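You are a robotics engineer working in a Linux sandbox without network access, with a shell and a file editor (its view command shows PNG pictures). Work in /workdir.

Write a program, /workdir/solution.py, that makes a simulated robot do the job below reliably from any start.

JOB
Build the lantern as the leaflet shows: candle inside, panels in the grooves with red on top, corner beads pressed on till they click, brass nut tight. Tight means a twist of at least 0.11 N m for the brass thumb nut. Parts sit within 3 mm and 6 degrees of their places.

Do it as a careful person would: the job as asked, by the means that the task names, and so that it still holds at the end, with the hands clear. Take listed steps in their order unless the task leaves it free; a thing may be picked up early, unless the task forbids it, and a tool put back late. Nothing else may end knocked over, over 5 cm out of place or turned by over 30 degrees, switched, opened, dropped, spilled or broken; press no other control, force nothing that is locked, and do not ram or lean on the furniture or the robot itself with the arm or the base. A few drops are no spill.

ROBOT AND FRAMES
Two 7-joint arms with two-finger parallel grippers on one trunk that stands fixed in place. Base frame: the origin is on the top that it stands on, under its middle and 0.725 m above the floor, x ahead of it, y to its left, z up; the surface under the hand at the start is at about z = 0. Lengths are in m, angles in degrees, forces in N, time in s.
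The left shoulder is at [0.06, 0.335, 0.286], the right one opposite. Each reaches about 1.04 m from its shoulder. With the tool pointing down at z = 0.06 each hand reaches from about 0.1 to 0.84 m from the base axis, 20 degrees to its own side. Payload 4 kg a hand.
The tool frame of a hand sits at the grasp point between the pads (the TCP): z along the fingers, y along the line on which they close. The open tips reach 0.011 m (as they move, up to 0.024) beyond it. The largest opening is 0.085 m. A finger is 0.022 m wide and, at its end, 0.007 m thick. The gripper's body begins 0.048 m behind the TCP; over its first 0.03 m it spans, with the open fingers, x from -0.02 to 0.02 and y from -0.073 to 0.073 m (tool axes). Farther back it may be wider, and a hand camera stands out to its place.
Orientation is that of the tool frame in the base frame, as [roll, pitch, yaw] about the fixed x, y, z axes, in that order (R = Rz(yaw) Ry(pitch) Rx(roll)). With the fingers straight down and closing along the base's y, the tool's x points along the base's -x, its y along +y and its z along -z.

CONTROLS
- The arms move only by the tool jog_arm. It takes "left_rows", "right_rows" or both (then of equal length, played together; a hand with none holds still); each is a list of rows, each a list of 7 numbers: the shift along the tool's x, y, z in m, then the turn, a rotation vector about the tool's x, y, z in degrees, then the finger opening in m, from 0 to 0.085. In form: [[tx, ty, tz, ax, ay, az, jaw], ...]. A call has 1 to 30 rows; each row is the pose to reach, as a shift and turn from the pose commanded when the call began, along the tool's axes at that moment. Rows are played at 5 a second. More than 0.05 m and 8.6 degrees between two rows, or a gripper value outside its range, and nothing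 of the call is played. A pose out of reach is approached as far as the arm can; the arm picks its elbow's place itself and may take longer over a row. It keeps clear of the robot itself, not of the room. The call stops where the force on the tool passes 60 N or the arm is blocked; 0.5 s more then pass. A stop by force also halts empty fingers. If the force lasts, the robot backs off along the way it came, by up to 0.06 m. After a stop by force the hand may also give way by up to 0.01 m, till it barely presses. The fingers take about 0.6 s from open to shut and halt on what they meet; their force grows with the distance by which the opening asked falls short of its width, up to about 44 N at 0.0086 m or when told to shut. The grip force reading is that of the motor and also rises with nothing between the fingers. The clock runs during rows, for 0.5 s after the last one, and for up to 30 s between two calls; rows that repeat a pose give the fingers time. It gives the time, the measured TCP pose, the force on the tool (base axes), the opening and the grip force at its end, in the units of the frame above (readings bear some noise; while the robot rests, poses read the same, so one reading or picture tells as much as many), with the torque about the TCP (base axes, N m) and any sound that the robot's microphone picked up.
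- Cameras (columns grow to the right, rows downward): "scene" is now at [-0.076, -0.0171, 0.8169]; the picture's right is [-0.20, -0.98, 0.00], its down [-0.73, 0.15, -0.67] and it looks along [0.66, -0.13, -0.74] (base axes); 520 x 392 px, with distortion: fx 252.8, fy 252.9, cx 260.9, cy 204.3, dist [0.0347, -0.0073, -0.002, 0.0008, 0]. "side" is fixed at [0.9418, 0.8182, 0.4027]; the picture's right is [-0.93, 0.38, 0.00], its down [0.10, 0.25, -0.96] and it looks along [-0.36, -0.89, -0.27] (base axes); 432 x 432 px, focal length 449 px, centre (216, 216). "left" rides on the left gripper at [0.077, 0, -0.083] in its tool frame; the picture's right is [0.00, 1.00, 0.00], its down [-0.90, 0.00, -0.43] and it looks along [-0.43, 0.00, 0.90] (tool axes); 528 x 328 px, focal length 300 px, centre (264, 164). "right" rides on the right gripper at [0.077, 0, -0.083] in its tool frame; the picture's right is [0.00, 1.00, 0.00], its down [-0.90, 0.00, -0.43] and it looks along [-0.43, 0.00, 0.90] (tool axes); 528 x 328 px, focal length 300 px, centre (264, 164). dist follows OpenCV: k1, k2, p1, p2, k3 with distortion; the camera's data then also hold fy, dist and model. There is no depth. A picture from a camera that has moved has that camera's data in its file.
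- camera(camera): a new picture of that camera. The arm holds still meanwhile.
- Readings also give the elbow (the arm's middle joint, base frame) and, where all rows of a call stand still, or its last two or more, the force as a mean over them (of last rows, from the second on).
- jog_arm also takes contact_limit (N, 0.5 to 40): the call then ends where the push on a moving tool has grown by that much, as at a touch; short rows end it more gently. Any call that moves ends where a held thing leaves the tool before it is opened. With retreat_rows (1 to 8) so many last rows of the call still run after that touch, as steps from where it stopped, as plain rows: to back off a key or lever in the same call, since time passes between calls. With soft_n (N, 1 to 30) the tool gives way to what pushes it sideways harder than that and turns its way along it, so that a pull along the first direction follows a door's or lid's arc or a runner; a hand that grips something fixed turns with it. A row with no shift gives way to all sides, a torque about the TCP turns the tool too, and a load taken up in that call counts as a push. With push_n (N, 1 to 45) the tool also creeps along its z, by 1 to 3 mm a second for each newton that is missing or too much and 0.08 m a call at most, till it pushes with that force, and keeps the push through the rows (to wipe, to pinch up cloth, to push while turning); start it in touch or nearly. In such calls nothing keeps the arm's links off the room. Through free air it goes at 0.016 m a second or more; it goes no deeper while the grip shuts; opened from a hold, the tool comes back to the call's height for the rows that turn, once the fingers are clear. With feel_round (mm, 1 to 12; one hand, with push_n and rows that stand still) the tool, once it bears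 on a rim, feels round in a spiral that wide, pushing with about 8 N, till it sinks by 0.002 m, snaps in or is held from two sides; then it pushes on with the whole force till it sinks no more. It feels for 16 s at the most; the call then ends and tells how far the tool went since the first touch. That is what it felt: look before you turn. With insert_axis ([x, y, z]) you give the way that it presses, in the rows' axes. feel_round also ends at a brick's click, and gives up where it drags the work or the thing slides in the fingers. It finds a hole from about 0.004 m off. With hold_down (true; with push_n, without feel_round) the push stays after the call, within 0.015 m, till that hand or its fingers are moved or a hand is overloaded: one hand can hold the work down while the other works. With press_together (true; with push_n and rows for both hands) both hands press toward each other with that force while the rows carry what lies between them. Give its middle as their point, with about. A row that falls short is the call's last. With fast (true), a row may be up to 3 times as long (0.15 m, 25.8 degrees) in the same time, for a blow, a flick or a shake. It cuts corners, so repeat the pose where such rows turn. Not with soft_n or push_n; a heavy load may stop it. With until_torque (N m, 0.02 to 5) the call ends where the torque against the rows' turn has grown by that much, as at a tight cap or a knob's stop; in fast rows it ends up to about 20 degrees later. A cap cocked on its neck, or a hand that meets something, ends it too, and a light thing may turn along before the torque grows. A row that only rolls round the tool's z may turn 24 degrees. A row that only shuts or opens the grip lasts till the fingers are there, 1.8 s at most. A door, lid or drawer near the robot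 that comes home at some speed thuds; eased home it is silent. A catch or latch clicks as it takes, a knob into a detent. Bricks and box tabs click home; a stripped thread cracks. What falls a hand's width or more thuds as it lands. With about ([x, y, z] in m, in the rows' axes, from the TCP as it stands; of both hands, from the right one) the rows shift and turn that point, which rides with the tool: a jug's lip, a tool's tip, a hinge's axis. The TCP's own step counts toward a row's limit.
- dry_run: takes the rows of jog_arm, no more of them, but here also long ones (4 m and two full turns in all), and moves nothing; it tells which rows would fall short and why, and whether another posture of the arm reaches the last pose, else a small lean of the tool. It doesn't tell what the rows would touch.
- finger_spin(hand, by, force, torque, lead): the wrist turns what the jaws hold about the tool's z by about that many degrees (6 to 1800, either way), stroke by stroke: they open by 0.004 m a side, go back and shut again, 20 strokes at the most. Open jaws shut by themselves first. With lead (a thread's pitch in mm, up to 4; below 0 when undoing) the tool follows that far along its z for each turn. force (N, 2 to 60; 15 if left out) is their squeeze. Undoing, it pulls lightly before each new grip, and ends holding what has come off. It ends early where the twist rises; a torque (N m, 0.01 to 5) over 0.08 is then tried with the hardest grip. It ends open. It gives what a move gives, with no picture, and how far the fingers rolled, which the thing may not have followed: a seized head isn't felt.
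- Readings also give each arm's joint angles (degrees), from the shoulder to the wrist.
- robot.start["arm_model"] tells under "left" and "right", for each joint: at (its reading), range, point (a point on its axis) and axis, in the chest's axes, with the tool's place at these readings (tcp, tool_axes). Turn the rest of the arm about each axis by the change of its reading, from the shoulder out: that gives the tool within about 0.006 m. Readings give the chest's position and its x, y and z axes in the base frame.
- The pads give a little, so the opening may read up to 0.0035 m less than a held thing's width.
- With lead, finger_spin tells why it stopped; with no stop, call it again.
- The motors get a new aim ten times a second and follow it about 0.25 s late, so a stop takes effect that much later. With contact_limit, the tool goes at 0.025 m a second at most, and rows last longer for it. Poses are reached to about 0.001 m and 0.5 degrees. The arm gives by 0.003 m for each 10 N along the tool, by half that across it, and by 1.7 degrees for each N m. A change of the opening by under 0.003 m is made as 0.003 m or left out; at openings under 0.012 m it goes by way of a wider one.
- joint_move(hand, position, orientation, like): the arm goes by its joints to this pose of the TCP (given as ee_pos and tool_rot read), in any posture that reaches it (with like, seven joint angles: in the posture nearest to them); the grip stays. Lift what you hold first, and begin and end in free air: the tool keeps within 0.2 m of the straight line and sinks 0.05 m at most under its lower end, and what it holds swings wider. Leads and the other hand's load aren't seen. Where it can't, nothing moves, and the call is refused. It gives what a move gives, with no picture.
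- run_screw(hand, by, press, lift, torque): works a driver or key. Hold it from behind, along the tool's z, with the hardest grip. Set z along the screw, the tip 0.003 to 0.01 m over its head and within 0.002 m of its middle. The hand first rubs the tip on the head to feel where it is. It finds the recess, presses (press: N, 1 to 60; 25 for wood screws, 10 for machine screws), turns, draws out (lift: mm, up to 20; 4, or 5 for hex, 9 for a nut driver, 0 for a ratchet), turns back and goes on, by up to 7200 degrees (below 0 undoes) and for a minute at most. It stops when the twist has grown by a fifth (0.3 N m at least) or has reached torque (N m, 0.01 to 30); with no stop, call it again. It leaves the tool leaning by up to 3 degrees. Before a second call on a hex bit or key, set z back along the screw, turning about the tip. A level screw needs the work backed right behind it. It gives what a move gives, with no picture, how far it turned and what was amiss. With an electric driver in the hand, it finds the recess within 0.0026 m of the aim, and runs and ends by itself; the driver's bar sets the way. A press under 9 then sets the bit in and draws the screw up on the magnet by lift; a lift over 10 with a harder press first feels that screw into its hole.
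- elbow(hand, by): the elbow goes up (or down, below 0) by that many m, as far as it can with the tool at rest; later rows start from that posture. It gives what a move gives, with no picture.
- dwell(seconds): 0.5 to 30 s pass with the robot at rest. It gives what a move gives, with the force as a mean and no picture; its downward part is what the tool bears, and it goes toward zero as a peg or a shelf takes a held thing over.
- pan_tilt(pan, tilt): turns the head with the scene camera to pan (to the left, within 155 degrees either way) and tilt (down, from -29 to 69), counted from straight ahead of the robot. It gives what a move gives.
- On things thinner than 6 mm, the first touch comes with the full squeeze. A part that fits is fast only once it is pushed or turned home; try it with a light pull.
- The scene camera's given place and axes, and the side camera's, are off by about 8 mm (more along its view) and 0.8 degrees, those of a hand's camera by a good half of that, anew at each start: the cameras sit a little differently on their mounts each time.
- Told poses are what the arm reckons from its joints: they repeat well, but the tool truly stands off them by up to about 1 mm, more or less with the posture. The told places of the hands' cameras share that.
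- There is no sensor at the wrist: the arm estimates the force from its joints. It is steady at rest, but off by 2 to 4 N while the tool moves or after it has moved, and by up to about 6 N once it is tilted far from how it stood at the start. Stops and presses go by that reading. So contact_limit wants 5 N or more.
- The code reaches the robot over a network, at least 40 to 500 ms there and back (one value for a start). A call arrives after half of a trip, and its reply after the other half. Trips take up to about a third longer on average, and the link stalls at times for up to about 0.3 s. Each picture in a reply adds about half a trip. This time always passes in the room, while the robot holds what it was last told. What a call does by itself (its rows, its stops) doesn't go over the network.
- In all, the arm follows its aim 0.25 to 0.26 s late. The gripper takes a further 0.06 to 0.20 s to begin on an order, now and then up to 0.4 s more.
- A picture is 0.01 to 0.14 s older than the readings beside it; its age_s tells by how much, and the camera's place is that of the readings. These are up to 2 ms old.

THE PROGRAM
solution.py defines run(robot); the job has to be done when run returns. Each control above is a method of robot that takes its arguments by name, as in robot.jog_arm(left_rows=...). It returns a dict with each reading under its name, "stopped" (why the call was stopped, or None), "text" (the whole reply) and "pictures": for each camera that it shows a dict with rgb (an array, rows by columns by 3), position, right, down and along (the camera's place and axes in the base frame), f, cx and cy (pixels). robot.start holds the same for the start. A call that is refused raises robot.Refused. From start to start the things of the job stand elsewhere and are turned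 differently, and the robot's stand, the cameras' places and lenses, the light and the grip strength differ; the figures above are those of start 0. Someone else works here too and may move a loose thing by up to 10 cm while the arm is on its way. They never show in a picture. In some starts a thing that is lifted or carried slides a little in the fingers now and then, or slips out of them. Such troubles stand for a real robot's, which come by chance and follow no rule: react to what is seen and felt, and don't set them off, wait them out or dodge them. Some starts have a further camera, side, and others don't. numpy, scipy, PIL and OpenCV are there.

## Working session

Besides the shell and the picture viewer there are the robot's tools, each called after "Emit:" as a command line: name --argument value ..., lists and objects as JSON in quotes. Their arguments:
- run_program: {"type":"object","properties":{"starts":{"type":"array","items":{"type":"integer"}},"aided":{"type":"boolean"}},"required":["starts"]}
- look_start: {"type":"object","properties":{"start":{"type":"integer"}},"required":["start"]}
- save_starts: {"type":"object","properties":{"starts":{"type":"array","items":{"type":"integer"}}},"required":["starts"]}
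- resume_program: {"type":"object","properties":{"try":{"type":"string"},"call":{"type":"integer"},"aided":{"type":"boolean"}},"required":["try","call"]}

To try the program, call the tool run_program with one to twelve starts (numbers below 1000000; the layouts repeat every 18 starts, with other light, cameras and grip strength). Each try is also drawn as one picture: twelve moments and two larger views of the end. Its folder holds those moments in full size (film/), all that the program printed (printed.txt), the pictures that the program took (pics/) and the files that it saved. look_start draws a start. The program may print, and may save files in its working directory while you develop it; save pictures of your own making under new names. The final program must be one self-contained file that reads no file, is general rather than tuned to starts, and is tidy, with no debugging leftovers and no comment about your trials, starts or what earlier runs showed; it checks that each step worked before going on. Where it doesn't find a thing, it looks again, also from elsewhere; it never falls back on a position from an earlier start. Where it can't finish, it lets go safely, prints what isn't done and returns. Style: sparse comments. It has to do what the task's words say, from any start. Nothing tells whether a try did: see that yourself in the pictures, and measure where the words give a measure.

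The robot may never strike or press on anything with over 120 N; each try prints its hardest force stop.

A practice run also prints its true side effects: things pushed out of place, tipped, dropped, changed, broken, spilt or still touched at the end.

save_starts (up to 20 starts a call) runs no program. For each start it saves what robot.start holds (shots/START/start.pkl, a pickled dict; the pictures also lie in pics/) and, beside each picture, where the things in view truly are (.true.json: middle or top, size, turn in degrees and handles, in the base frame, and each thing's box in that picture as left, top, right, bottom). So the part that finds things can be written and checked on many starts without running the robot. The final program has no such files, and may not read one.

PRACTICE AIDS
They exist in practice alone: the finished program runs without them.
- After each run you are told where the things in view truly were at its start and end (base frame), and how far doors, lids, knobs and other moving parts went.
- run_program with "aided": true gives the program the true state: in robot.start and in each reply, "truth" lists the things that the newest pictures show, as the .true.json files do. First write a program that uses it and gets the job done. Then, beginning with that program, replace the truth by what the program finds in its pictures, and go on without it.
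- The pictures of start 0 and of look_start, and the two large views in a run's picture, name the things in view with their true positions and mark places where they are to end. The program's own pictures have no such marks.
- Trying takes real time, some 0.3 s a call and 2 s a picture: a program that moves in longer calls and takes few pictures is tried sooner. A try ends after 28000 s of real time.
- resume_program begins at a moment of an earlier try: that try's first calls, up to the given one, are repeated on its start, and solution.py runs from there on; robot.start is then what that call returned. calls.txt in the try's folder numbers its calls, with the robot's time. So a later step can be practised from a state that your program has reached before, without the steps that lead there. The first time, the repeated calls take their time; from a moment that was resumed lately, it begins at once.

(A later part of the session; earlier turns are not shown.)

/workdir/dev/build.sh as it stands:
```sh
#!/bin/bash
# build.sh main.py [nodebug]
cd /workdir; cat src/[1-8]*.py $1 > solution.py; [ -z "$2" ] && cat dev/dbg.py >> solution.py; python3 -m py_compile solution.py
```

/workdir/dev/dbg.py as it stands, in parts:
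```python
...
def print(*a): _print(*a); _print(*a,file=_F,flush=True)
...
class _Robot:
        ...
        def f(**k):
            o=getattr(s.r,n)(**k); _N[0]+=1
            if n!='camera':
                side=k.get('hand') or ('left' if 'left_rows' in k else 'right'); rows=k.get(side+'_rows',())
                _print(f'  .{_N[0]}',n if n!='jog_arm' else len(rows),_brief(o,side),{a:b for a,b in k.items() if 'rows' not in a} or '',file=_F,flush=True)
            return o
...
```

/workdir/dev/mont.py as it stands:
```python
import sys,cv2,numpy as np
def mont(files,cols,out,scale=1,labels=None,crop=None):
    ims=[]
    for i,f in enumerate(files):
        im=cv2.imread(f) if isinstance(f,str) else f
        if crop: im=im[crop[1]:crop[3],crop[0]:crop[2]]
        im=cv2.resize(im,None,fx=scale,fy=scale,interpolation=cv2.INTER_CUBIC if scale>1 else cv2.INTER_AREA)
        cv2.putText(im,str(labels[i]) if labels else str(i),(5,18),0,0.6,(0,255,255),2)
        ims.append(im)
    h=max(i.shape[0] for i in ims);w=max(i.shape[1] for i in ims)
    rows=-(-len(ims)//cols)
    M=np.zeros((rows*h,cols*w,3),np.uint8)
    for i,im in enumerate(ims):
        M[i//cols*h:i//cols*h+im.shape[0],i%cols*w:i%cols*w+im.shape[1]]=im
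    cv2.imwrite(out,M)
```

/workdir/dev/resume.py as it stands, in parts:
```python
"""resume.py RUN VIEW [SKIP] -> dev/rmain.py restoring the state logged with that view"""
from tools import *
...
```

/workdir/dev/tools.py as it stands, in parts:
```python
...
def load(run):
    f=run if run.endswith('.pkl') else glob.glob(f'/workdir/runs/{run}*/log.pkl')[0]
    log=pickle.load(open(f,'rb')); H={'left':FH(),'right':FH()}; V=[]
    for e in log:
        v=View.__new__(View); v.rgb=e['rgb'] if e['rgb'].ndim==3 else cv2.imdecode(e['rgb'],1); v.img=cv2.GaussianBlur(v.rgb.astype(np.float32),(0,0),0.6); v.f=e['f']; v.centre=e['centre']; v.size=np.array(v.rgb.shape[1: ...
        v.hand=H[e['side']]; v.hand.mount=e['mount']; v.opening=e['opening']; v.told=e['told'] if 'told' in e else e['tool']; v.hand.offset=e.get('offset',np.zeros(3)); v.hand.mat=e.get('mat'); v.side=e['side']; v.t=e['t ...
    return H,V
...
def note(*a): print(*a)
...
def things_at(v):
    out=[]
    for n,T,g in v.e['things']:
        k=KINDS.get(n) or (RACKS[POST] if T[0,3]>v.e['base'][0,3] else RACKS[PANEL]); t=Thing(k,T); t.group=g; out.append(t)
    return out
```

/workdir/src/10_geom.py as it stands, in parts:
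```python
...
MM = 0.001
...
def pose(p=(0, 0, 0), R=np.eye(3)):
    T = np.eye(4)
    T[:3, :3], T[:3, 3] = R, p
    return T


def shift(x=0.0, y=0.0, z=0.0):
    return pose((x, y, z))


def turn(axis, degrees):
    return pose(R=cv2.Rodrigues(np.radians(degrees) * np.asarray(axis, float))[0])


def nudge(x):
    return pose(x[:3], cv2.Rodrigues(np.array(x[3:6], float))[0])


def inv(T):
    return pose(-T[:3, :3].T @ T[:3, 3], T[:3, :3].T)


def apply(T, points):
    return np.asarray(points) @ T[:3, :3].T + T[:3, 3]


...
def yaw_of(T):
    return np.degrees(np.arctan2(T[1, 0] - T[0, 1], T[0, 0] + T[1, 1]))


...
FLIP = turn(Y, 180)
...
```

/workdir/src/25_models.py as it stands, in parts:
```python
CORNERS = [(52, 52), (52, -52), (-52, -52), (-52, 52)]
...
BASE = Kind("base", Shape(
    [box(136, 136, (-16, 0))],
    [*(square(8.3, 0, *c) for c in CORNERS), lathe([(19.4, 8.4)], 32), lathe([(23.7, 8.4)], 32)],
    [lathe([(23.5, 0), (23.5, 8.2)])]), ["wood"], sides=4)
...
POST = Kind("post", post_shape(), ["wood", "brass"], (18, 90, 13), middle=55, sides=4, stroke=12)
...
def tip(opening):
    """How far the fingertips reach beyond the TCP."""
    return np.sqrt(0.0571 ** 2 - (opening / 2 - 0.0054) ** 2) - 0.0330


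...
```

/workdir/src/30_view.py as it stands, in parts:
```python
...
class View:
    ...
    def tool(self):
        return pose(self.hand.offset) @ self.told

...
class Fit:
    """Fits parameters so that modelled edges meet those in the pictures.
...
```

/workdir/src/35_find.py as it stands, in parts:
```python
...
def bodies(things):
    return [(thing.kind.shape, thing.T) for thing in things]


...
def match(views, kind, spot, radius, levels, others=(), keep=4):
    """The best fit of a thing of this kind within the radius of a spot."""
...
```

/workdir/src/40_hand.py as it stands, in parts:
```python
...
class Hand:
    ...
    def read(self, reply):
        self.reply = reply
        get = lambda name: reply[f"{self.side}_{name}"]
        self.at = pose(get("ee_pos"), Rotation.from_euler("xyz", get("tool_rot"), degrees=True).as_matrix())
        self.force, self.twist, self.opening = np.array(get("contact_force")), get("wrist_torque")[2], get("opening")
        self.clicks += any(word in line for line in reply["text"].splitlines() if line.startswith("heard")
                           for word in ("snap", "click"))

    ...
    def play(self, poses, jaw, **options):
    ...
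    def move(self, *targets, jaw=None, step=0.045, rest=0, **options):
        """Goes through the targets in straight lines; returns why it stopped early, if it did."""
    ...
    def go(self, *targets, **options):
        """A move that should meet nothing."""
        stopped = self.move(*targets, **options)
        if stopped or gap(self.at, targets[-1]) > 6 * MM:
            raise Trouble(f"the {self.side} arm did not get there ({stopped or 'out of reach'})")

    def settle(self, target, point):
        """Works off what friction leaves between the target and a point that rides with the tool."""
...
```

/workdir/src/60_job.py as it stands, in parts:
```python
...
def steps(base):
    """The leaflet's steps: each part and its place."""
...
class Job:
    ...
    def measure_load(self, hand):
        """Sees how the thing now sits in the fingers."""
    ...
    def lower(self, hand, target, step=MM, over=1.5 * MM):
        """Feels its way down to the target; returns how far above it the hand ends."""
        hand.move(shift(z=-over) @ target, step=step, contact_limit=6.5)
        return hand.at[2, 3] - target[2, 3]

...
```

View /workdir/v/p.png

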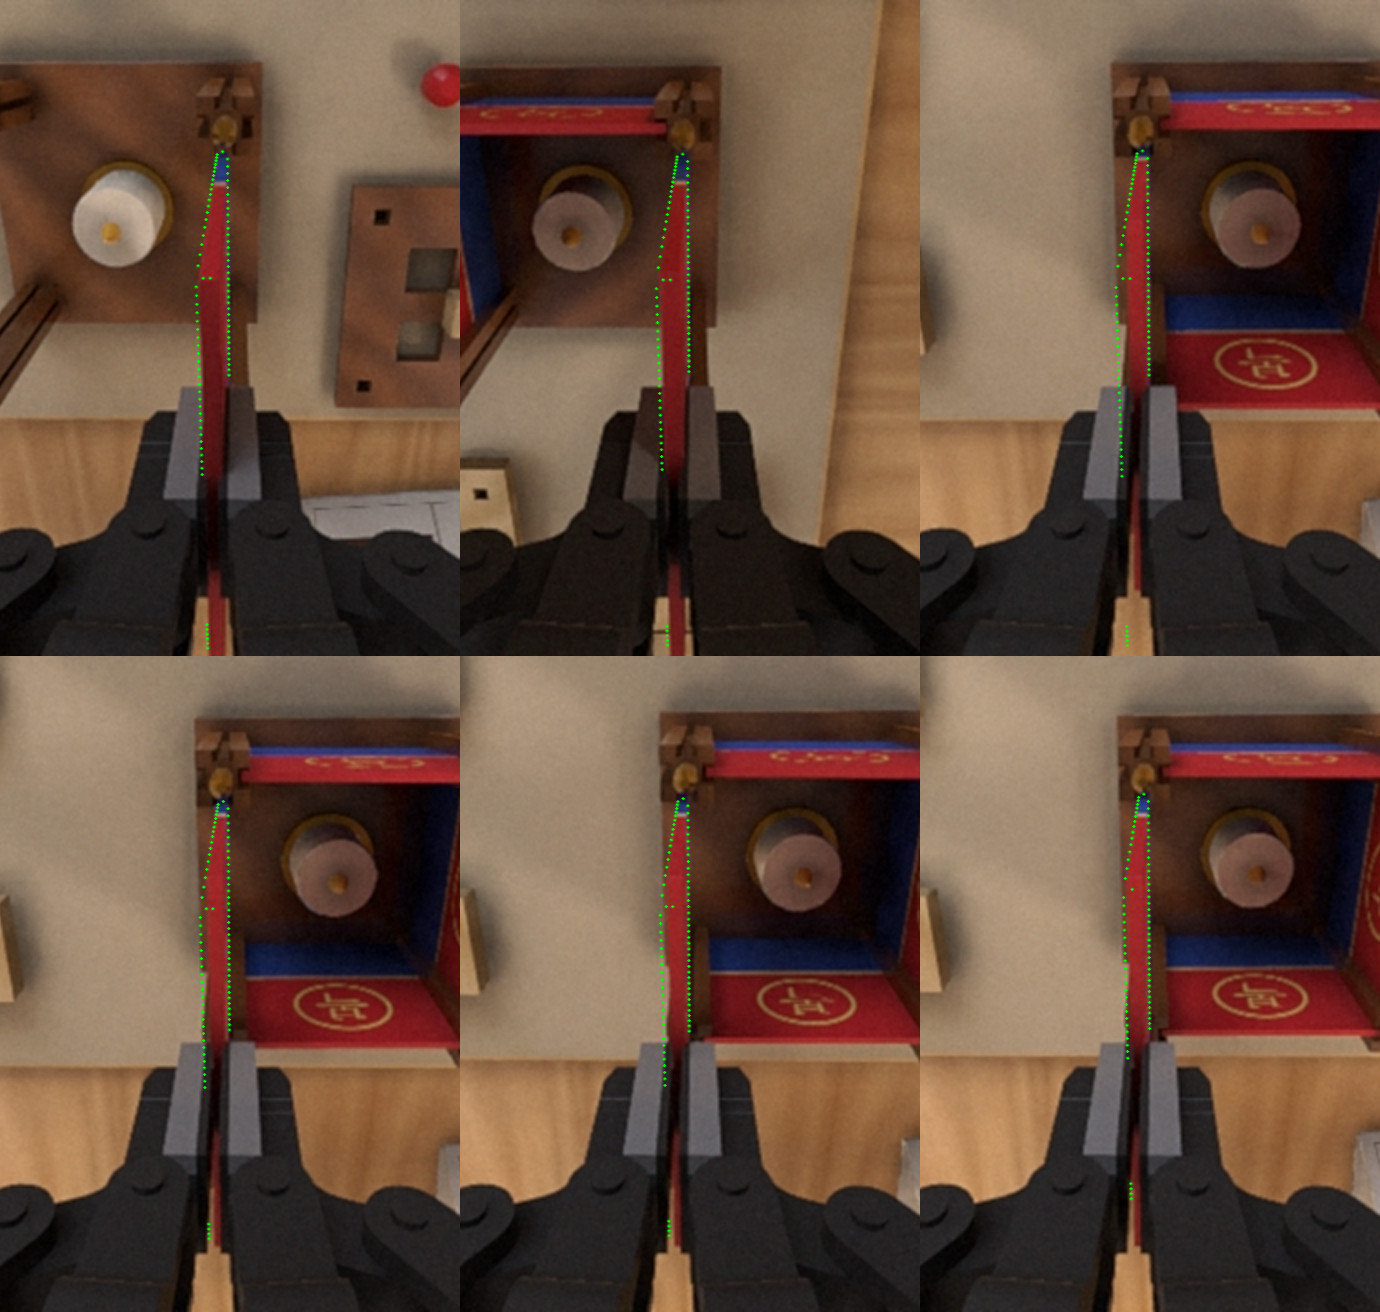

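```bash
cd /workdir; for r in 016_start42 016_start37 016_start47; do echo == $r; grep -v '^  \.' runs/$r/trace.txt | grep -v seen | grep -E "load|left|trying|twist" | sed -E 's/\[[0-9., ]+\] [0-9]+$//; s/ +/ /g' | cut -c1-110; done
```

```text
== 016_start42
#44 v19 cal left 0.783 7 [550.8 -84.2 23.3] 0.278 [ 3.4 -0.7 -1.3 3. 4.7 0.5] [-0.7 0.2 -0.8] [0.6 0.6 0.3 2.1
#53 v22 move candle left True True 0.1
#56 v23 load candle 0.0 [ 0.6 -0.1 0.1 0. 0.1 0.7 -0. ] 
#59 v23 left candle 1.022
#74 v28 move post left True True 0.1
#77 v29 load post 0.0 [-0.1 -0.2 0.2 0. -0. 3.5 0.2] 
#79 v29 left post 11.225
#81 v30 load post 0.0 [ 0.1 -0.2 0.1 0. 0.1 4.7 0.1] 
#83 v30 left post 11.384
#85 v31 load post 0.0 [ 0.1 -0.1 0. 0. -0. 1.6 0.1] 
#87 v31 left post 0.529
#102 v36 move post left True True 1.2
#105 v37 load post 0.0 [1.5 0.1 0.1 0. 0.1 1.1 0.1] 
#108 v37 left post 10.48
#110 v38 load post 0.0 [0. 0.1 0.1 0. 0. 4.2 0. ] 
#112 v38 left post 11.948
#114 v39 load post 0.0 [0. 0.1 0.1 0. 0.2 0.1 0.1] 
#116 v39 left post 10.767
#118 v40 load post 0.0 [-0.3 0.1 0. 0. -0.1 -1.8 -0. ] 
#121 v40 left post 12.187
#123 v41 load post 0.0 [-0.1 0.1 0. 0. 0.1 -1.2 0. ] 
#126 v41 left post 12.453
#128 v42 load post 0.0 [-0.2 0. -0. -0. -0.1 -8.2 -0. ] 
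#130 v42 left post 12.705
the post does not go into its place; trying again
#135 v43 load post 0.0 [ 0. -0.2 0. -0. 0.3 -9.7 0.1] 
#151 v46 move post left True True 1.5
#154 v47 load post 0.0 [-0.2 0.1 0.1 0. 0.2 15.4 0.2] 
#156 v47 left post -0.472
#174 v52 move post left True True 0.1
#177 v53 load post 0.0 [-0.7 -0. 0. -0. 0.2 4.4 -0. ] 
#180 v53 left post 0.3
#195 v58 move post left True True 0.0
#198 v59 load post 0.009 [ 0.2 0.1 0.1 0. -0.9 11. 0.2] 
#203 v59 left post 10.238
#205 v60 load post 0.0 [ 0. 0. 0. 0. -0.1 5.7 0. ] 
#210 v60 left post 10.214
#212 v61 load post 0.0 [ 0. -0. 0. 0. 0.2 -1. -0. ] 
#217 v61 left post 9.614
#219 v62 load post 0.0 [-0. 0. 0. -0. 0.4 0.4 -0. ] 
#221 v62 left post 10.415
#223 v63 load post 0.0 [-0. -0. 0. -0. 0.2 -2.6 0. ] 
#226 v63 left post -0.479
#246 v69 load panel 0.0 [-1.1 0.2 0.2 -0. -0.7 2.1 0.6] 
#250 v69 left panel 2.844
#252 v70 load panel 0.0 [-0.1 0.1 0. -0. 0.5 -0.1 0.2] 
#256 v70 left panel 3.091
#258 v71 load panel 0.0 [-0.5 -0. 0. -0. -0.3 -6.1 -0.1] 
#263 v71 left panel 3.209
#265 v72 load panel 0.0 [-0. -0.1 0. -0. -0.3 -2.4 -0.2] 
#270 v72 left panel 3.63
#272 v73 load panel 0.0 [ 0.3 0.1 -0. 0. 0.5 -1.5 0.1] 
#276 v73 left panel 3.22
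#278 v74 load panel 0.0 [ 0.2 0.1 -0. 0. 0.3 5.4 0.1] 
#282 v74 left panel 2.776
the panel does not go into its place; trying again
#287 v75 load panel 0.012 [-2.1 0.1 0.1 -0. -0.3 2.6 0.9] 
#305 v78 move panel left True True 1.0
#308 v79 load panel 0.0 [ 1.2 0. 0.1 0. -0.4 2.5 0.3] 
#313 v79 left panel -0.451
#335 v85 load panel 0.0 [-1. 0.3 0.2 -0. -0.1 1.1 1.2] 
#342 v85 left panel 3.547
#344 v86 load panel 0.0 [-0.3 0. 0. -0. -0.1 -4.9 0.3] 
#351 v86 left panel 3.671
#353 v87 load panel 0.0 [ 0.1 0. 0. 0. -0.1 -0.9 0.2] 
#358 v87 left panel 4.113
#360 v88 load panel 0.0 [-0.1 -0. 0. -0. -0.2 -1.5 -0.1] 
#365 v88 left panel 3.664
#367 v89 load panel 0.0 [-0.1 -0. -0. -0. -0. -1.6 0.1] 
#371 v89 left panel 3.818
#373 v90 load panel 0.0 [ 0.1 0. 0. 0. -0.3 -1.8 -0.1] 
#380 v90 left panel 3.515
the panel does not go into its place; trying again
#384 v91 load panel 0.003 [-0.4 -0.2 -0.1 0. -0.8 -1.7 -0.8] 
#400 v94 move panel left True True 1.3
#403 v95 load panel 0.006 [-0.5 0. 0. -0. -0.8 -1.8 -0.3] 
#408 v95 left panel -0.267
#424 v100 move panel left True True 0.0
#427 v101 load panel 0.003 [ 1.4 0. 0.1 0. -0.4 8.2 -0. ] 
#433 v101 left panel -1.747
#449 v106 move panel left True True 0.0
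#452 v107 load panel 0.006 [ 0.7 0. 0.1 0. -0.1 8.1 -0.1] 
#457 v107 left panel -1.401
#479 v113 load top frame 0.0 [ 0. -0.2 0.2 0. 0.3 -1.9 -2. ] 
#483 v113 left top frame 0.974
#501 v119 load bead 0.0 [ 0.2 -0. 0. 0. -0. -0.1 0. ] 
#503 v119 left bead 2.525
#528 v125 load bead 0.0 [-1.1 -0.1 0. -0. -0. -0.3 -0. ] 
#533 v125 left bead 3.211
#596 v134 load bead 0.0 [-1.2 -0.2 0. -0. -0. -0.4 -0. ] 
#600 v134 left bead 3.053
#660 v143 load bead 0.0 [-0.7 -0.1 0. -0. -0. 0. 0. ] 
#663 v143 left bead 2.994
#691 v149 load roof 0.0 [ 1. 0.2 0.2 0. -1.2 14.1 0.3] 
#694 v149 left roof 1.907
#715 v155 load nut 0.0 [ 0.1 0.1 0.1 0. -0. 0.2 0. ] 
#717 v155 left nut 8.22
#730 v155 twist -0.07 0.22 0.01
== 016_start37
#44 v19 cal left 0.896 7 [550.4 15.6 24.3] 0.022 [-3.2 -3.9 -0.2 -3.7 -0.1 -0.2] [ 0.3 0.4 -0.3] [0.5 0.5 0.2 
#57 v23 load bead 0.0 [-0.2 -0. -0. -0. 0. -0.1 0. ] 
#76 v28 move candle left False False 10.2
#79 v29 load candle 0.0 [-0. -0.3 0. -0. -0. -0.3 0. ] 
#92 v32 move candle left False False 4.6
#95 v33 load candle 0.0 [-0.3 -0.1 -0. 0. 0. -0.2 -0. ] 
#112 v37 load candle 0.0 [ 0.3 -0.1 -0.1 0. -0.3 1.9 -0. ] 
#114 v37 left candle 0.438
#131 v42 move post left True True 0.1
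#134 v43 load post 0.0 [ 0.1 0.1 -0. 0. -0.2 4.5 -0. ] 
#136 v43 left post 10.958
#138 v44 load post 0.0 [-0.1 0. -0. -0. 0. -3.2 -0. ] 
#140 v44 left post 11.3
#142 v45 load post 0.0 [ 0.1 0. -0. 0. -0. 1.8 -0. ] 
#144 v45 left post 11.237
#146 v46 load post 0.0 [-0.2 0.1 -0. -0. 0.1 -3.1 -0. ] 
#148 v46 left post 12.487
#150 v47 load post 0.0 [ 0.1 -0.1 -0. 0. 0. -0.6 0. ] 
#154 v47 left post 0.275
#170 v52 move post left True True 0.2
#173 v53 load post 0.0 [ 0.3 0.1 0. 0. -0.1 1.6 0.1] 
#177 v53 left post 10.485
#179 v54 load post 0.0 [-0.1 0.1 0. -0. -0.1 -0.7 0. ] 
#181 v54 left post 10.861
#183 v55 load post 0.0 [-0. 0. 0. -0. 0.2 -0.9 0. ] 
#186 v55 left post 11.306
#188 v56 load post 0.0 [ 0. 0. -0. 0. 0.1 0.8 0. ] 
#192 v56 left post 11.395
#194 v57 load post 0.0 [-0.1 0. -0. -0. 0.1 -1.8 -0. ] 
#198 v57 left post 0.363
#216 v62 move post left True True 0.2
#219 v63 load post 0.0 [-0.7 -0.2 -0.1 -0. 0.6 -2.2 -0. ] 
#224 v63 left post 0.748
#241 v68 move post left True True 0.0
#244 v69 load post 0.0 [-0. -0. -0. -0. 0.5 -1.1 -0. ] 
#249 v69 left post 11.267
#251 v70 load post 0.0 [0. 0. 0. 0. 0.1 4.8 0. ] 
#253 v70 left post 11.421
#255 v71 load post 0.0 [-0. -0. 0. 0. 0.2 -1.5 0. ] 
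#258 v71 left post 10.939
#260 v72 load post 0.0 [ 0. -0. 0. 0. 0.1 1.7 0. ] 
#265 v72 left post 12.395
#267 v73 load post 0.0 [-0. -0. 0. -0. 0.1 -0.9 -0. ] 
#269 v73 left post 0.406
#284 v78 move panel left True True 0.0
#287 v79 load panel 0.0 [-0.5 -0.1 -0. -0. 0.2 0.7 0.2] 
#292 v79 left panel 0.222
#307 v84 move panel left True True 0.2
#310 v85 load panel 0.0 [-0.5 -0. -0. -0. 0.3 -3.5 0.1] 
#314 v85 left panel 0.09
#329 v90 move panel left True True 0.0
#332 v91 load panel 0.0 [-0. 0.1 -0. 0. 0.5 1.3 0.2] 
#336 v91 left panel -0.45
#351 v96 move panel left True True 0.0
#354 v97 load panel 0.0 [-0. -0.1 -0. -0. 0.2 -0.6 0. ] 
#358 v97 left panel 0.893
#379 v103 load top frame 0.0 [-1.5 0.2 -0.2 -0. 0.1 -0.5 -1. ] 
#384 v103 left top frame 0.401
#404 v109 load bead 0.0 [-1. -0.1 -0. -0. 0. -0.2 -0. ] 
#407 v109 left bead 1.975
#433 v115 load bead 0.0 [-0.8 -0.1 -0. 0. 0. -0.3 0. ] 
#435 v115 left bead 2.658
#463 v121 load bead 0.003 [-3.2 -0.3 -0. -0. 0. -0.6 -0. ] 
#465 v121 left bead 1.966
#492 v127 load bead 0.003 [-3.3 -0.4 -0. -0. 0. -0.6 -0. ] 
#497 v127 left bead 1.892
#523 v133 load roof 0.0 [-0.7 -0.1 -0.1 -0. 1.2 10.5 -0.6] 
#525 v133 left roof 1.443
the nut left the fingers; trying again
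#557 v142 load nut 0.0 [-0.5 -0.2 -0. -0. 0. 0.4 0. ] 
#574 v146 load nut 0.0 [-0. 0.1 -0. -0. 0. 0.8 0. ] 
#579 v146 left nut 6.256
#592 v146 twist -0.14 0.26 -0.14
== 016_start47
#44 v19 cal left 0.911 7 [550.8 15.8 24.5] -0.225 [ 1.6 2.3 -2.8 9.9 -4.1 8.2] [ 0.7 -0.3 -0.4] [0.5 0.5 0.2 1
#53 v22 move candle left True True 0.2
#56 v23 load candle 0.003 [-2.9 -0.1 0. -0. 0.1 1.4 0. ] 
#58 v23 left candle 0.566
#74 v28 move post left True True 0.1
#77 v29 load post 0.0 [ 0.3 0.1 0. 0. -0.3 6. 0. ] 
#79 v29 left post 10.71
#81 v30 load post 0.0 [-0. 0.1 0. -0. -0.2 1.2 0. ] 
#84 v30 left post 0.655
#99 v35 move post left True True 0.2
#102 v36 load post 0.0 [-0.1 0. 0. -0. -0.3 2.2 0.1] 
#104 v36 left post 11.045
#106 v37 load post 0.0 [-0.1 0.1 0. -0. -0.3 0.1 0.1] 
#108 v37 left post 11.103
#110 v38 load post 0.0 [-0. 0. 0. -0. -0.2 0.1 0.1] 
#113 v38 left post 11.035
#115 v39 load post 0.0 [-0. 0. 0. -0. -0.1 -0.1 0.1] 
#117 v39 left post 0.779
#132 v44 move post left True True 0.2
#135 v45 load post 0.0 [ 0.4 0.1 0. 0. -0.7 1. 0.1] 
#138 v45 left post 10.383
#140 v46 load post 0.0 [-0.1 0.1 0. -0. -0.5 -0.2 0.1] 
#143 v46 left post 0.571
#158 v51 move post left True True 0.0
#161 v52 load post 0.0 [-0.8 -0.2 0.1 -0. -0.6 0.7 0.1] 
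#163 v52 left post 1.088
#178 v57 move panel left True True 0.0
#181 v58 load panel 0.0 [-0.9 -0.3 0.1 -0. -1. -1.7 0.6] 
#186 v58 left panel 1.575
#201 v63 move panel left True True 0.2
#204 v64 load panel 0.0 [ 0.5 -0.1 0.2 0. -0.1 0.4 1.4] 
#208 v64 left panel 1.177
#223 v69 move panel left True True 0.0
#226 v70 load panel 0.0 [-0.3 -0.2 0.2 -0. -0. 5.3 1.4] 
#230 v70 left panel 0.945
#245 v75 move panel left True True 0.0
#248 v76 load panel 0.0 [-0.6 -0.2 0.2 -0. 0. 3.8 1.5] 
#252 v76 left panel 1.394
#272 v82 load top frame 0.0 [ 0.4 -0.1 0.1 0. -1.7 -2.2 1. ] 
#274 v82 left top frame 0.192
#292 v88 load bead 0.0 [-0.3 -0. 0. -0. -0. -0. -0. ] 
#294 v88 left bead 0.873
#323 v94 load bead 0.0 [-0.8 -0.1 0. -0. -0. -0.3 -0. ] 
#325 v94 left bead 2.242
#350 v100 load bead 0.003 [-3. -0.4 0. -0. -0. -0.8 -0. ] 
#352 v100 left bead 2.086
#376 v106 load bead 0.003 [-3.3 -0.3 0. -0. -0. -0.6 -0. ] 
#378 v106 left bead 1.527
#403 v112 load roof 0.0 [ -0.1 -0.6 0.1 -0. -0.9 -10.3 0.2] 
#407 v112 left roof 1.529
#425 v118 load nut 0.0 [-0.8 -0.1 0. -0. -0. 0.1 0. ] 
#445 v122 load nut 0.0 [-0.1 0.1 0. -0. -0. -0.1 0. ] 
#465 v126 load nut 0.0 [ 0.1 0.1 0. 0. -0. 0.7 0. ] 
#467 v126 left nut 7.236
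#482 v126 twist 0.04 0.27 0.13
#488 v126 twist 0.03 0.33 -0.02
```

```bash
cd /workdir/dev; cat > a1.py <<'E'
from tools import *
import re
def parse(run):
    L=open(glob.glob(f'/workdir/runs/{run}*/trace.txt')[0]).read().split('\n'); out=[]; at=None
    for l in L:
        m=re.match(r'  \.(\d+) .* ([lr]) at \[(.*?)\] \[(.*?)\]',l)
        if m: at=pose(np.array(eval(m[3]))*1e-3,Rotation.from_euler('xyz',eval(m[4]),degrees=True).as_matrix())
        m=re.match(r'#(\d+) v(\d+) left (\w+( frame)?) (.*)',l)
        if m: out.append((int(m[2]),m[3],float(m[5]),at))
    return out
def fit_load(view,kind,held0,others,slides=(0,3,6,9,12,-3)):
    pivot,sag=shift(z=tip(kind.width)-.012),inv(view.tool)[:3,:3]@-Z
    held=lambda x,s: pose(sag*(s+x[0]))@pivot@nudge(x[1:])@inv(pivot)@held0
    spread=[3*MM,.7*MM,.15*MM,.2*MM,.002,.03 if kind.sides else .01,.002]
    fits={s:Fit(lambda x:[(view,kind.shape,view.tool@held(x,s),others)],spread,(6,4,3,2)) for s in np.array(slides)*MM}
    s=max(fits,key=lambda s:fits[s].quality-4*abs(s)); return held(fits[s].x,s),fits[s]
if __name__=='__main__':
  for run in sys.argv[1:]:
    H,V=load(run); print(run)
    for k,name,left,at in parse(run):
        if name!='post': continue
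        v=V[k]; th=things_at(v); B=v.e['base']; o=min((t for t in th if t.group=='loose' and t.kind is POST),key=lambda t:t.T[1,3])
        others=bodies([t for t in th if t is not o]); held,f=fit_load(v,POST,v.e['held'][1],others)
        ten=apply(at@held,(0,0,-.012)); c=min((apply(B,np.r_[c,0]*MM) for c in CORNERS),key=lambda p:np.linalg.norm(p-ten))
        hid=[(POST.shape,v.tool@held)]+bodies([t for t in th if t.group=='placed'])
        g=Fit(lambda x:[(v,BASE.shape,pose(x[:3])@B@turn(Z,np.degrees(x[3])),hid)],[.002,.002,.0005,.01],(4,3,2,2))
        c2=apply(pose(g.x[:3])@B@turn(Z,np.degrees(g.x[3])),apply(inv(B),c))
        Rt=(at@np.diag([1,1,1,1]))[:3,:3].T
        print(k,'OK ' if left<3 else '-- ','fixed',(Rt@(ten-c))[:2]*1e3,'seen',(Rt@(ten-c2))[:2]*1e3,'dz %.1f q %.2f'%(g.x[2]*1e3,g.quality),'err',f.error[[0,1,5]]*1e3,'yaw %.0f'%yaw_of(at@FLIP))
E
python3 a1.py 011 016_start37 016_start41 016_start42 016_start47
```

```text
011
29 OK  fixed [ 0.35 -0.39] seen [ 0.09 -0.64] dz -0.1 q 0.90 err [ 0.74  0.58 10.18] yaw 180
35 OK  fixed [-1.    0.02] seen [-0.58  0.27] dz -0.1 q 0.72 err [0.84 0.52 8.22] yaw -180
41 OK  fixed [ 0.06 -0.46] seen [0.13 0.03] dz -0.2 q 0.95 err [0.71 0.57 9.22] yaw -180
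47 OK  fixed [ 0.27 -0.24] seen [ 0.43 -0.35] dz -0.2 q 0.94 err [0.69 0.55 7.25] yaw 180
016_start37
43 --  fixed [0.01 0.12] seen [-0.43  0.44] dz 0.0 q 0.87 err [0.62 0.56 7.57] yaw 180
44 --  fixed [-0.09 -0.17] seen [-0.35  0.44] dz -0.1 q 0.92 err [0.61 0.55 7.39] yaw -180
45 --  fixed [1.53 0.21] seen [1.3  0.71] dz -0.0 q 0.90 err [0.62 0.55 7.44] yaw -180
46 --  fixed [-2.24  0.4 ] seen [-2.71  0.8 ] dz -0.1 q 0.94 err [0.62 0.56 7.38] yaw 180
47 OK  fixed [ 0.27 -0.87] seen [-0.01 -0.48] dz -0.0 q 0.91 err [0.64 0.56 8.  ] yaw -180
53 --  fixed [ 0.39 -0.65] seen [0.07 0.5 ] dz 0.1 q 0.83 err [0.62 0.54 6.51] yaw -179
54 --  fixed [-0.19 -0.22] seen [-0.32  0.78] dz -0.1 q 0.83 err [0.61 0.54 7.25] yaw -180
55 --  fixed [0.95 0.37] seen [0.54 1.55] dz 0.0 q 0.85 err [0.61 0.55 7.15] yaw -180
56 --  fixed [-0.28 -0.07] seen [-0.57  1.08] dz 0.1 q 0.85 err [0.62 0.54 6.53] yaw -180
57 OK  fixed [-0.   -1.04] seen [-0.29 -0.17] dz -0.0 q 0.84 err [0.62 0.54 6.29] yaw 180
63 OK  fixed [ 0.19 -0.89] seen [-0.23  0.49] dz -0.2 q 0.92 err [0.62 0.54 6.84] yaw 180
69 --  fixed [ 0.25 -0.58] seen [-0.17  0.2 ] dz -0.2 q 0.94 err [0.62 0.54 6.97] yaw -180
70 --  fixed [ 0.53 -0.27] seen [0.24 0.48] dz -0.2 q 0.95 err [0.6  0.53 6.88] yaw -180
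71 --  fixed [ 0.72 -0.66] seen [0.41 0.2 ] dz 0.0 q 0.94 err [0.6  0.53 6.66] yaw -179
72 --  fixed [-1.37 -0.09] seen [-1.73  0.52] dz 0.0 q 0.95 err [0.6  0.53 6.9 ] yaw -180
73 OK  fixed [ 0.36 -1.12] seen [ 0.04 -0.33] dz 0.1 q 0.94 err [0.6  0.53 6.99] yaw -180
016_start41
35 OK  fixed [0.32 0.07] seen [ 0.04 -0.15] dz 0.2 q 0.84 err [0.66 0.52 8.04] yaw 180
41 OK  fixed [0.03 0.01] seen [-0.5   0.56] dz 0.0 q 0.75 err [0.69 0.55 7.42] yaw 180
47 OK  fixed [ 0.42 -0.23] seen [0.02 0.08] dz 0.1 q 0.91 err [0.65 0.51 6.84] yaw -180
53 OK  fixed [ 0.33 -0.22] seen [-0.06 -0.29] dz 0.3 q 0.95 err [ 0.72  0.51 11.72] yaw 180
016_start42
29 --  fixed [ 0.64 -0.25] seen [0.1  0.48] dz -0.2 q 0.76 err [0.69 0.58 9.72] yaw -180
30 --  fixed [ 0.65 -0.15] seen [-0.07 -0.04] dz -0.1 q 0.74 err [0.68 0.57 8.24] yaw 180
31 OK  fixed [ 1.2  -0.19] seen [ 0.6  -0.11] dz 0.1 q 0.74 err [0.68 0.57 9.82] yaw 180
37 --  fixed [ 0.29 -0.12] seen [0.08 0.37] dz -0.0 q 0.60 err [ 0.89  0.45 11.95] yaw 180
38 --  fixed [-0.36  0.1 ] seen [-0.71  0.6 ] dz -0.0 q 0.58 err [ 0.89  0.45 12.61] yaw -180
39 --  fixed [1.22 0.19] seen [1.12 0.86] dz -0.0 q 0.59 err [ 1.03  0.47 14.07] yaw 180
40 --  fixed [-1.14 -0.4 ] seen [-1.24  0.27] dz 0.0 q 0.63 err [ 0.93  0.46 12.62] yaw -180
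41 --  fixed [-0.09 -0.9 ] seen [ 0.6  -0.31] dz -0.0 q 0.56 err [ 0.92  0.46 13.18] yaw -180
42 --  fixed [0.3  1.34] seen [0.38 1.81] dz -0.0 q 0.57 err [ 0.9   0.44 11.82] yaw 180
47 OK  fixed [-2.93  0.27] seen [-2.69 -0.44] dz 0.1 q 0.54 err [0.91 0.48 7.92] yaw 90
53 OK  fixed [-0.02  0.26] seen [0.43 1.05] dz 0.1 q 0.64 err [0.68 0.61 8.76] yaw 90
59 --  fixed [ 0.46 -0.24] seen [-0.37 -0.22] dz 0.0 q 0.91 err [ 0.69  0.54 11.19] yaw 180
60 --  fixed [ 0.5  -0.08] seen [-0.02  0.46] dz -0.6 q 0.89 err [0.65 0.54 8.25] yaw -180
61 --  fixed [ 0.98 -0.07] seen [0.4  0.22] dz -0.2 q 0.90 err [0.65 0.54 7.16] yaw -180
62 --  fixed [0.07 0.19] seen [-0.47  0.64] dz -0.2 q 0.92 err [0.65 0.54 7.7 ] yaw 180
63 OK  fixed [ 0.54 -0.63] seen [ 0.03 -0.11] dz -0.2 q 0.94 err [0.65 0.53 7.95] yaw -180
016_start47
29 --  fixed [ 0.11 -0.36] seen [ 0.1  -0.06] dz 0.1 q 0.85 err [0.69 0.54 6.78] yaw 180
30 OK  fixed [ 0.15 -0.33] seen [ 0.2 -0.1] dz 0.2 q 0.92 err [0.7  0.55 7.86] yaw 180
36 --  fixed [-0.03 -0.28] seen [-0.6   0.69] dz 0.1 q 0.80 err [0.71 0.56 7.81] yaw 180
37 --  fixed [ 0.34 -0.45] seen [-0.17  0.37] dz 0.1 q 0.79 err [0.7  0.55 7.45] yaw -180
38 --  fixed [ 0.78 -0.3 ] seen [0.05 0.94] dz 0.0 q 0.81 err [0.7  0.55 7.54] yaw 180
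39 OK  fixed [ 0.26 -0.34] seen [-0.11  0.7 ] dz 0.1 q 0.80 err [0.71 0.56 7.9 ] yaw 180
45 --  fixed [ 0.19 -0.  ] seen [-0.68  0.27] dz 0.1 q 0.94 err [0.67 0.53 6.98] yaw 180
46 OK  fixed [-0.02 -0.02] seen [-0.49  0.55] dz 0.2 q 0.95 err [0.67 0.53 7.11] yaw 180
52 OK  fixed [-0.    0.31] seen [-0.26  0.02] dz 0.2 q 0.95 err [0.69 0.54 7.09] yaw 180
```

```bash
cd /workdir/dev; python3 resume.py 016_start37 43 "return exp(job)"; python3 - <<'E'
from tools import *
H,V=load('016_start37'); e=V[43].e
open('rmain.py','a').write(f'''
HELD=np.array({e['held'][1].tolist()})
def exp(job):
    hand=job.hands[0]; goal=steps(job.base)[1][1]
    hand.load=min((t for t in job.loose if t.kind is POST),key=lambda t:t.T[1,3]); hand.held=HELD; hand.jaw=0
    for dx,dy,fr in [(0,0,3),(1.5,0,3),(0,1.5,3),(-1.5,-1.5,3),(2,-1,4),(-1,2,4),(0,0,2),(1,1,2)]:
        hand.move(shift(z=0.023)@goal@inv(hand.held),step=0.01)
        note('up',(hand.at-hand.aim)[:3,3]*1e3)
        job.measure_load(hand)
        target=shift(dx*MM,dy*MM)@goal@inv(hand.held)
        hand.go(shift(z=0.015)@target); hand.settle(shift(z=0.015)@target,hand.held[:3,3])
        left=job.lower(hand,target); note('left',dx,dy,left*1e3,(hand.at-goal@inv(hand.held))[:3,3]*1e3)
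        if left>3*MM:
            hand.play([hand.aim]*2,0,push_n=8,feel_round=fr)
            note('felt',(hand.at-goal@inv(hand.held))[:3,3]*1e3,repr({{k:v for k,v in hand.reply.items() if not k.startswith(('left_','right_','chest','head','text','left ','right '))}}))
            hand.aim=hand.at.copy()
            hand.play([shift(z=0.002)@hand.aim],0)
            note('after',(hand.at-hand.aim)[:3,3]*1e3)
''')
E
cd ..; dev/build.sh dev/rmain.py
```

```text
view 43 is call 134 -> resume at call 133
```

Emit:
resume_program --try "016_start37" --call 133

```text
start 37: the program ran to its end; ended at 445 s after 50 calls; force stops 0; side effects: lantern post0 is still touched; picture: runs/017_start37/film.png
truly, at the start (base frame, m): battery candle middle [0.741, 0.221, 0.019], turned 94.0 degrees; grooved post middle [0.635, 0.205, 0.083], turned 90.0 degrees; grooved post middle [0.635, 0.265, 0.083], turned 90.0 degrees; grooved post middle [0.635, 0.325, 0.083], turned 90.0 degrees; grooved post middle [0.635, 0.385, 0.083], turned 90.0 degrees; red and blue panel middle [0.495, 0.214, 0.063], turned 180.0 degrees; red and blue panel middle [0.495, 0.27, 0.063], turned 180.0 degrees; red and blue panel middle [0.495, 0.326, 0.063], turned 180.0 degrees; red and blue panel middle [0.495, 0.382, 0.063], turned 180.0 degrees; top frame middle [0.47, -0.189, 0.04], turned 109.0 degrees; lantern roof middle [0.473, -0.405, 0.028], turned 35.0 degrees; red corner bead middle [0.586, -0.088, 0.019], turned -132.0 degrees; red corner bead middle [0.69, -0.046, 0.019], turned 12.0 degrees; red corner bead middle [0.665, 0.043, 0.019], turned 17.0 degrees; red corner bead middle [0.693, -0.168, 0.019], turned 10.0 degrees; brass thumb nut middle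 [0.71, -0.324, 0.015], turned -103.0 degrees
truly, at the end (base frame, m): battery candle middle [0.549, 0.016, 0.056], turned 85.0 degrees; grooved post middle [0.603, 0.066, 0.097], turned 1.0 degrees; grooved post middle [0.635, 0.265, 0.083], turned 90.0 degrees; grooved post middle [0.635, 0.325, 0.083], turned 90.0 degrees; grooved post middle [0.635, 0.385, 0.083], turned 90.0 degrees; red and blue panel middle [0.495, 0.213, 0.063], turned 180.0 degrees; red and blue panel middle [0.495, 0.269, 0.063], turned 180.0 degrees; red and blue panel middle [0.495, 0.325, 0.063], turned 180.0 degrees; red and blue panel middle [0.495, 0.381, 0.063], turned 180.0 degrees; top frame middle [0.47, -0.189, 0.04], turned 108.0 degrees; lantern roof middle [0.473, -0.406, 0.028], turned 35.0 degrees; red corner bead middle [0.586, -0.088, 0.019], turned -132.0 degrees; red corner bead middle [0.69, -0.046, 0.019], turned 12.0 degrees; red corner bead middle [0.613, -0.304, 0.019], turned -18.0 degrees; red corner bead middle [0.693, -0.168, 0.019], turned 9.0 degrees; brass thumb nut middle [0.71, -0.324, 0.015], turned -103.0 degrees
```

```bash
cd /workdir; cat runs/017_start37/trace.txt | grep -E "^#|feel" | sed -E 's/ j\[.*ez0...//' | cut -c1-420
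```

```text
#2 v-1 up [ 0.4  0.5 -0.3]
#3 v0 load post 0.0 [-0.   0.1  0.  -0.  -0.2  1.4  0.1] [0.83, 0.69, 0.68, 0.58, 0.58, 0.72] 127
#7 v0 left 0 0 10.392 [ 0.9  0.3 10.4]
  .8 2 t319.8 l at [603.7,66.4,124.5] [179.7,0.2,179.9] F[-0.6,3.4,8.8] o18.0 ['the left tool went since the first touch: [0.0012,-0.0008,-0.0009]'] {'push_n': 8, 'feel_round': 3}
#8 v0 felt [ 2.  -0.5 -0.8] {'stopped': None, 't': 319.8, 'the left tool went since the first touch': [0.0012, -0.0008, -0.0009], 'pictures': {}}
#9 v0 after [ 0.1 -0.1 -2. ]
#10 v0 up [0. 0. 0.]
#11 v1 load post 0.0 [-1.4 -0.   0.1 -0.  -0.9 15.5  0.1] [0.85, 0.71, 0.7, 0.62, 0.64, 0.85] 127
#13 v1 left 1.5 0 11.637 [ 1.4 -0.3 11.6]
  .14 2 t329.8 l at [603.7,66.8,124.9] [-179.9,-0.1,-179.8] F[-0.3,-0.7,2.1] o18.0 ['the left tool went since the first touch: [0.0008,0.0005,-0.0108]','stopped in row 2 (left hand): it sank and bears again,or is held from two sides'] {'push_n': 8, 'feel_round': 3}
#14 v1 felt [ 2.2 -0.   1. ] {'stopped': 'stopped in row 2 (left hand): it sank and bears again, or is held from two sides; the commanded pose is now the measured one', 't': 329.8, 'the left tool went since the first touch': [0.0008, 0.0005, -0.0108], 'stopped in row 2 (left hand)': 'it sank and bears again, or is held from two sides; the commanded pose is now the measured one', 'pictures': {}}
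#15 v1 after [ 0.  -0.1  0. ]
#16 v1 up [-0.5 -0.  -0.2]
#17 v2 load post 0.0 [-0.1 -0.  -0.  -0.   0.4 13.4 -0. ] [0.86, 0.72, 0.71, 0.62, 0.62, 0.74] 129
#19 v2 left 0 1.5 11.311 [-0.4  1.  11.3]
  .20 2 t340.7 l at [602.5,65.4,124.7] [179.2,1.8,-179.7] F[-1.9,-0.4,0.9] o18.0 ['the left tool went since the first touch: [0.001,-0.002,-0.0105]','stopped in row 2 (left hand): it sank and bears again,or is held from two sides'] {'push_n': 8, 'feel_round': 3}
#20 v2 felt [ 1.2 -1.4  0.9] {'stopped': 'stopped in row 2 (left hand): it sank and bears again, or is held from two sides; the commanded pose is now the measured one', 't': 340.7, 'the left tool went since the first touch': [0.001, -0.002, -0.0105], 'stopped in row 2 (left hand)': 'it sank and bears again, or is held from two sides; the commanded pose is now the measured one', 'pictures': {}}
#21 v2 after [-0.3  0.2 -0.2]
#22 v2 up [0.3 0.6 0.1]
#23 v3 load post 0.0 [-0.2 -0.1  0.  -0.   0.4 23.6  0. ] [0.86, 0.73, 0.73, 0.66, 0.65, 0.86] 127
#25 v3 left -1.5 -1.5 12.738 [-1.2 -1.7 12.7]
  .26 2 t364.7 l at [602.3,64.5,135.2] [-179.9,3.1,179.3] F[-1.2,-0.1,8.0] o18.0 ['the left tool went since the first touch: [0.0025,-0.0001,-0.0013]'] {'push_n': 8, 'feel_round': 3}
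#26 v3 felt [ 1.3 -2.3 11.6] {'stopped': None, 't': 364.7, 'the left tool went since the first touch': [0.0025, -0.0001, -0.0013], 'pictures': {}}
#27 v3 after [ 0.2  0.  -2. ]
#28 v3 up [0. 0. 0.]
#29 v4 load post 0.0 [-1.5 -0.1 -0.  -0.   0.7 16.2 -0. ] [0.86, 0.75, 0.67, 0.67, 0.61, 0.86] 129
#31 v4 left 2 -1 12.955 [ 2.7 -1.5 13. ]
  .32 2 t387.9 l at [603.6,65.5,133.4] [-179.7,4.2,-178.8] F[-1.3,-0.6,8.9] o18.0 ['the left tool went since the first touch: [-0.0001,0.0002,-0.0015]'] {'push_n': 8, 'feel_round': 4}
#32 v4 felt [ 2.9 -1.3 11.4] {'stopped': None, 't': 387.9, 'the left tool went since the first touch': [-0.0001, 0.0002, -0.0015], 'pictures': {}}
#33 v4 after [ 0.1  0.  -2. ]
#34 v4 up [0. 0. 0.]
#35 v5 load post 0.0 [-1.4 -0.2 -0.1 -0.   1.3 12.  -0.2] [0.85, 0.74, 0.68, 0.68, 0.64, 0.85] 127
#37 v5 left -1 2 0.67 [-0.8  0.9  0.7]
#38 v5 up [ 0.4 -0.   0.2]
#39 v6 load post 0.0 [ 0.1 -0.1 -0.   0.   0.8  1.1 -0.1] [0.87, 0.75, 0.75, 0.68, 0.64, 0.78] 129
#41 v6 left 0 0 12.782 [ 0.7 -0.2 12.8]
  .42 2 t419.0 l at [600.1,67.1,132.8] [-179.9,5.4,179.1] F[1.4,-0.6,9.3] o18.0 ['the left tool went since the first touch: [-0.0009,0.0007,-0.0006]'] {'push_n': 8, 'feel_round': 2}
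#42 v6 felt [-0.2  0.3 12.1] {'stopped': None, 't': 419.0, 'the left tool went since the first touch': [-0.0009, 0.0007, -0.0006], 'pictures': {}}
#43 v6 after [-0.4 -0.4 -2. ]
#44 v6 up [0. 0. 0.]
#45 v7 load post 0.0 [-0.6 -0.   0.1 -0.  -0.6  1.9  0.2] [0.88, 0.76, 0.75, 0.66, 0.6, 0.8] 131
#48 v7 left 1 1 12.697 [ 0.6  0.4 12.7]
  .49 2 t443.6 l at [601.0,66.6,132.0] [-180.0,5.5,179.6] F[0.5,0.0,6.5] o18.0 ['the left tool went since the first touch: [0.0,-0.0004,-0.0007]'] {'push_n': 8, 'feel_round': 2}
#49 v7 felt [ 0.7 -0.2 11.9] {'stopped': None, 't': 443.6, 'the left tool went since the first touch': [0.0, -0.0004, -0.0007], 'pictures': {}}
#50 v7 after [-0.6 -0.1 -1.8]
```

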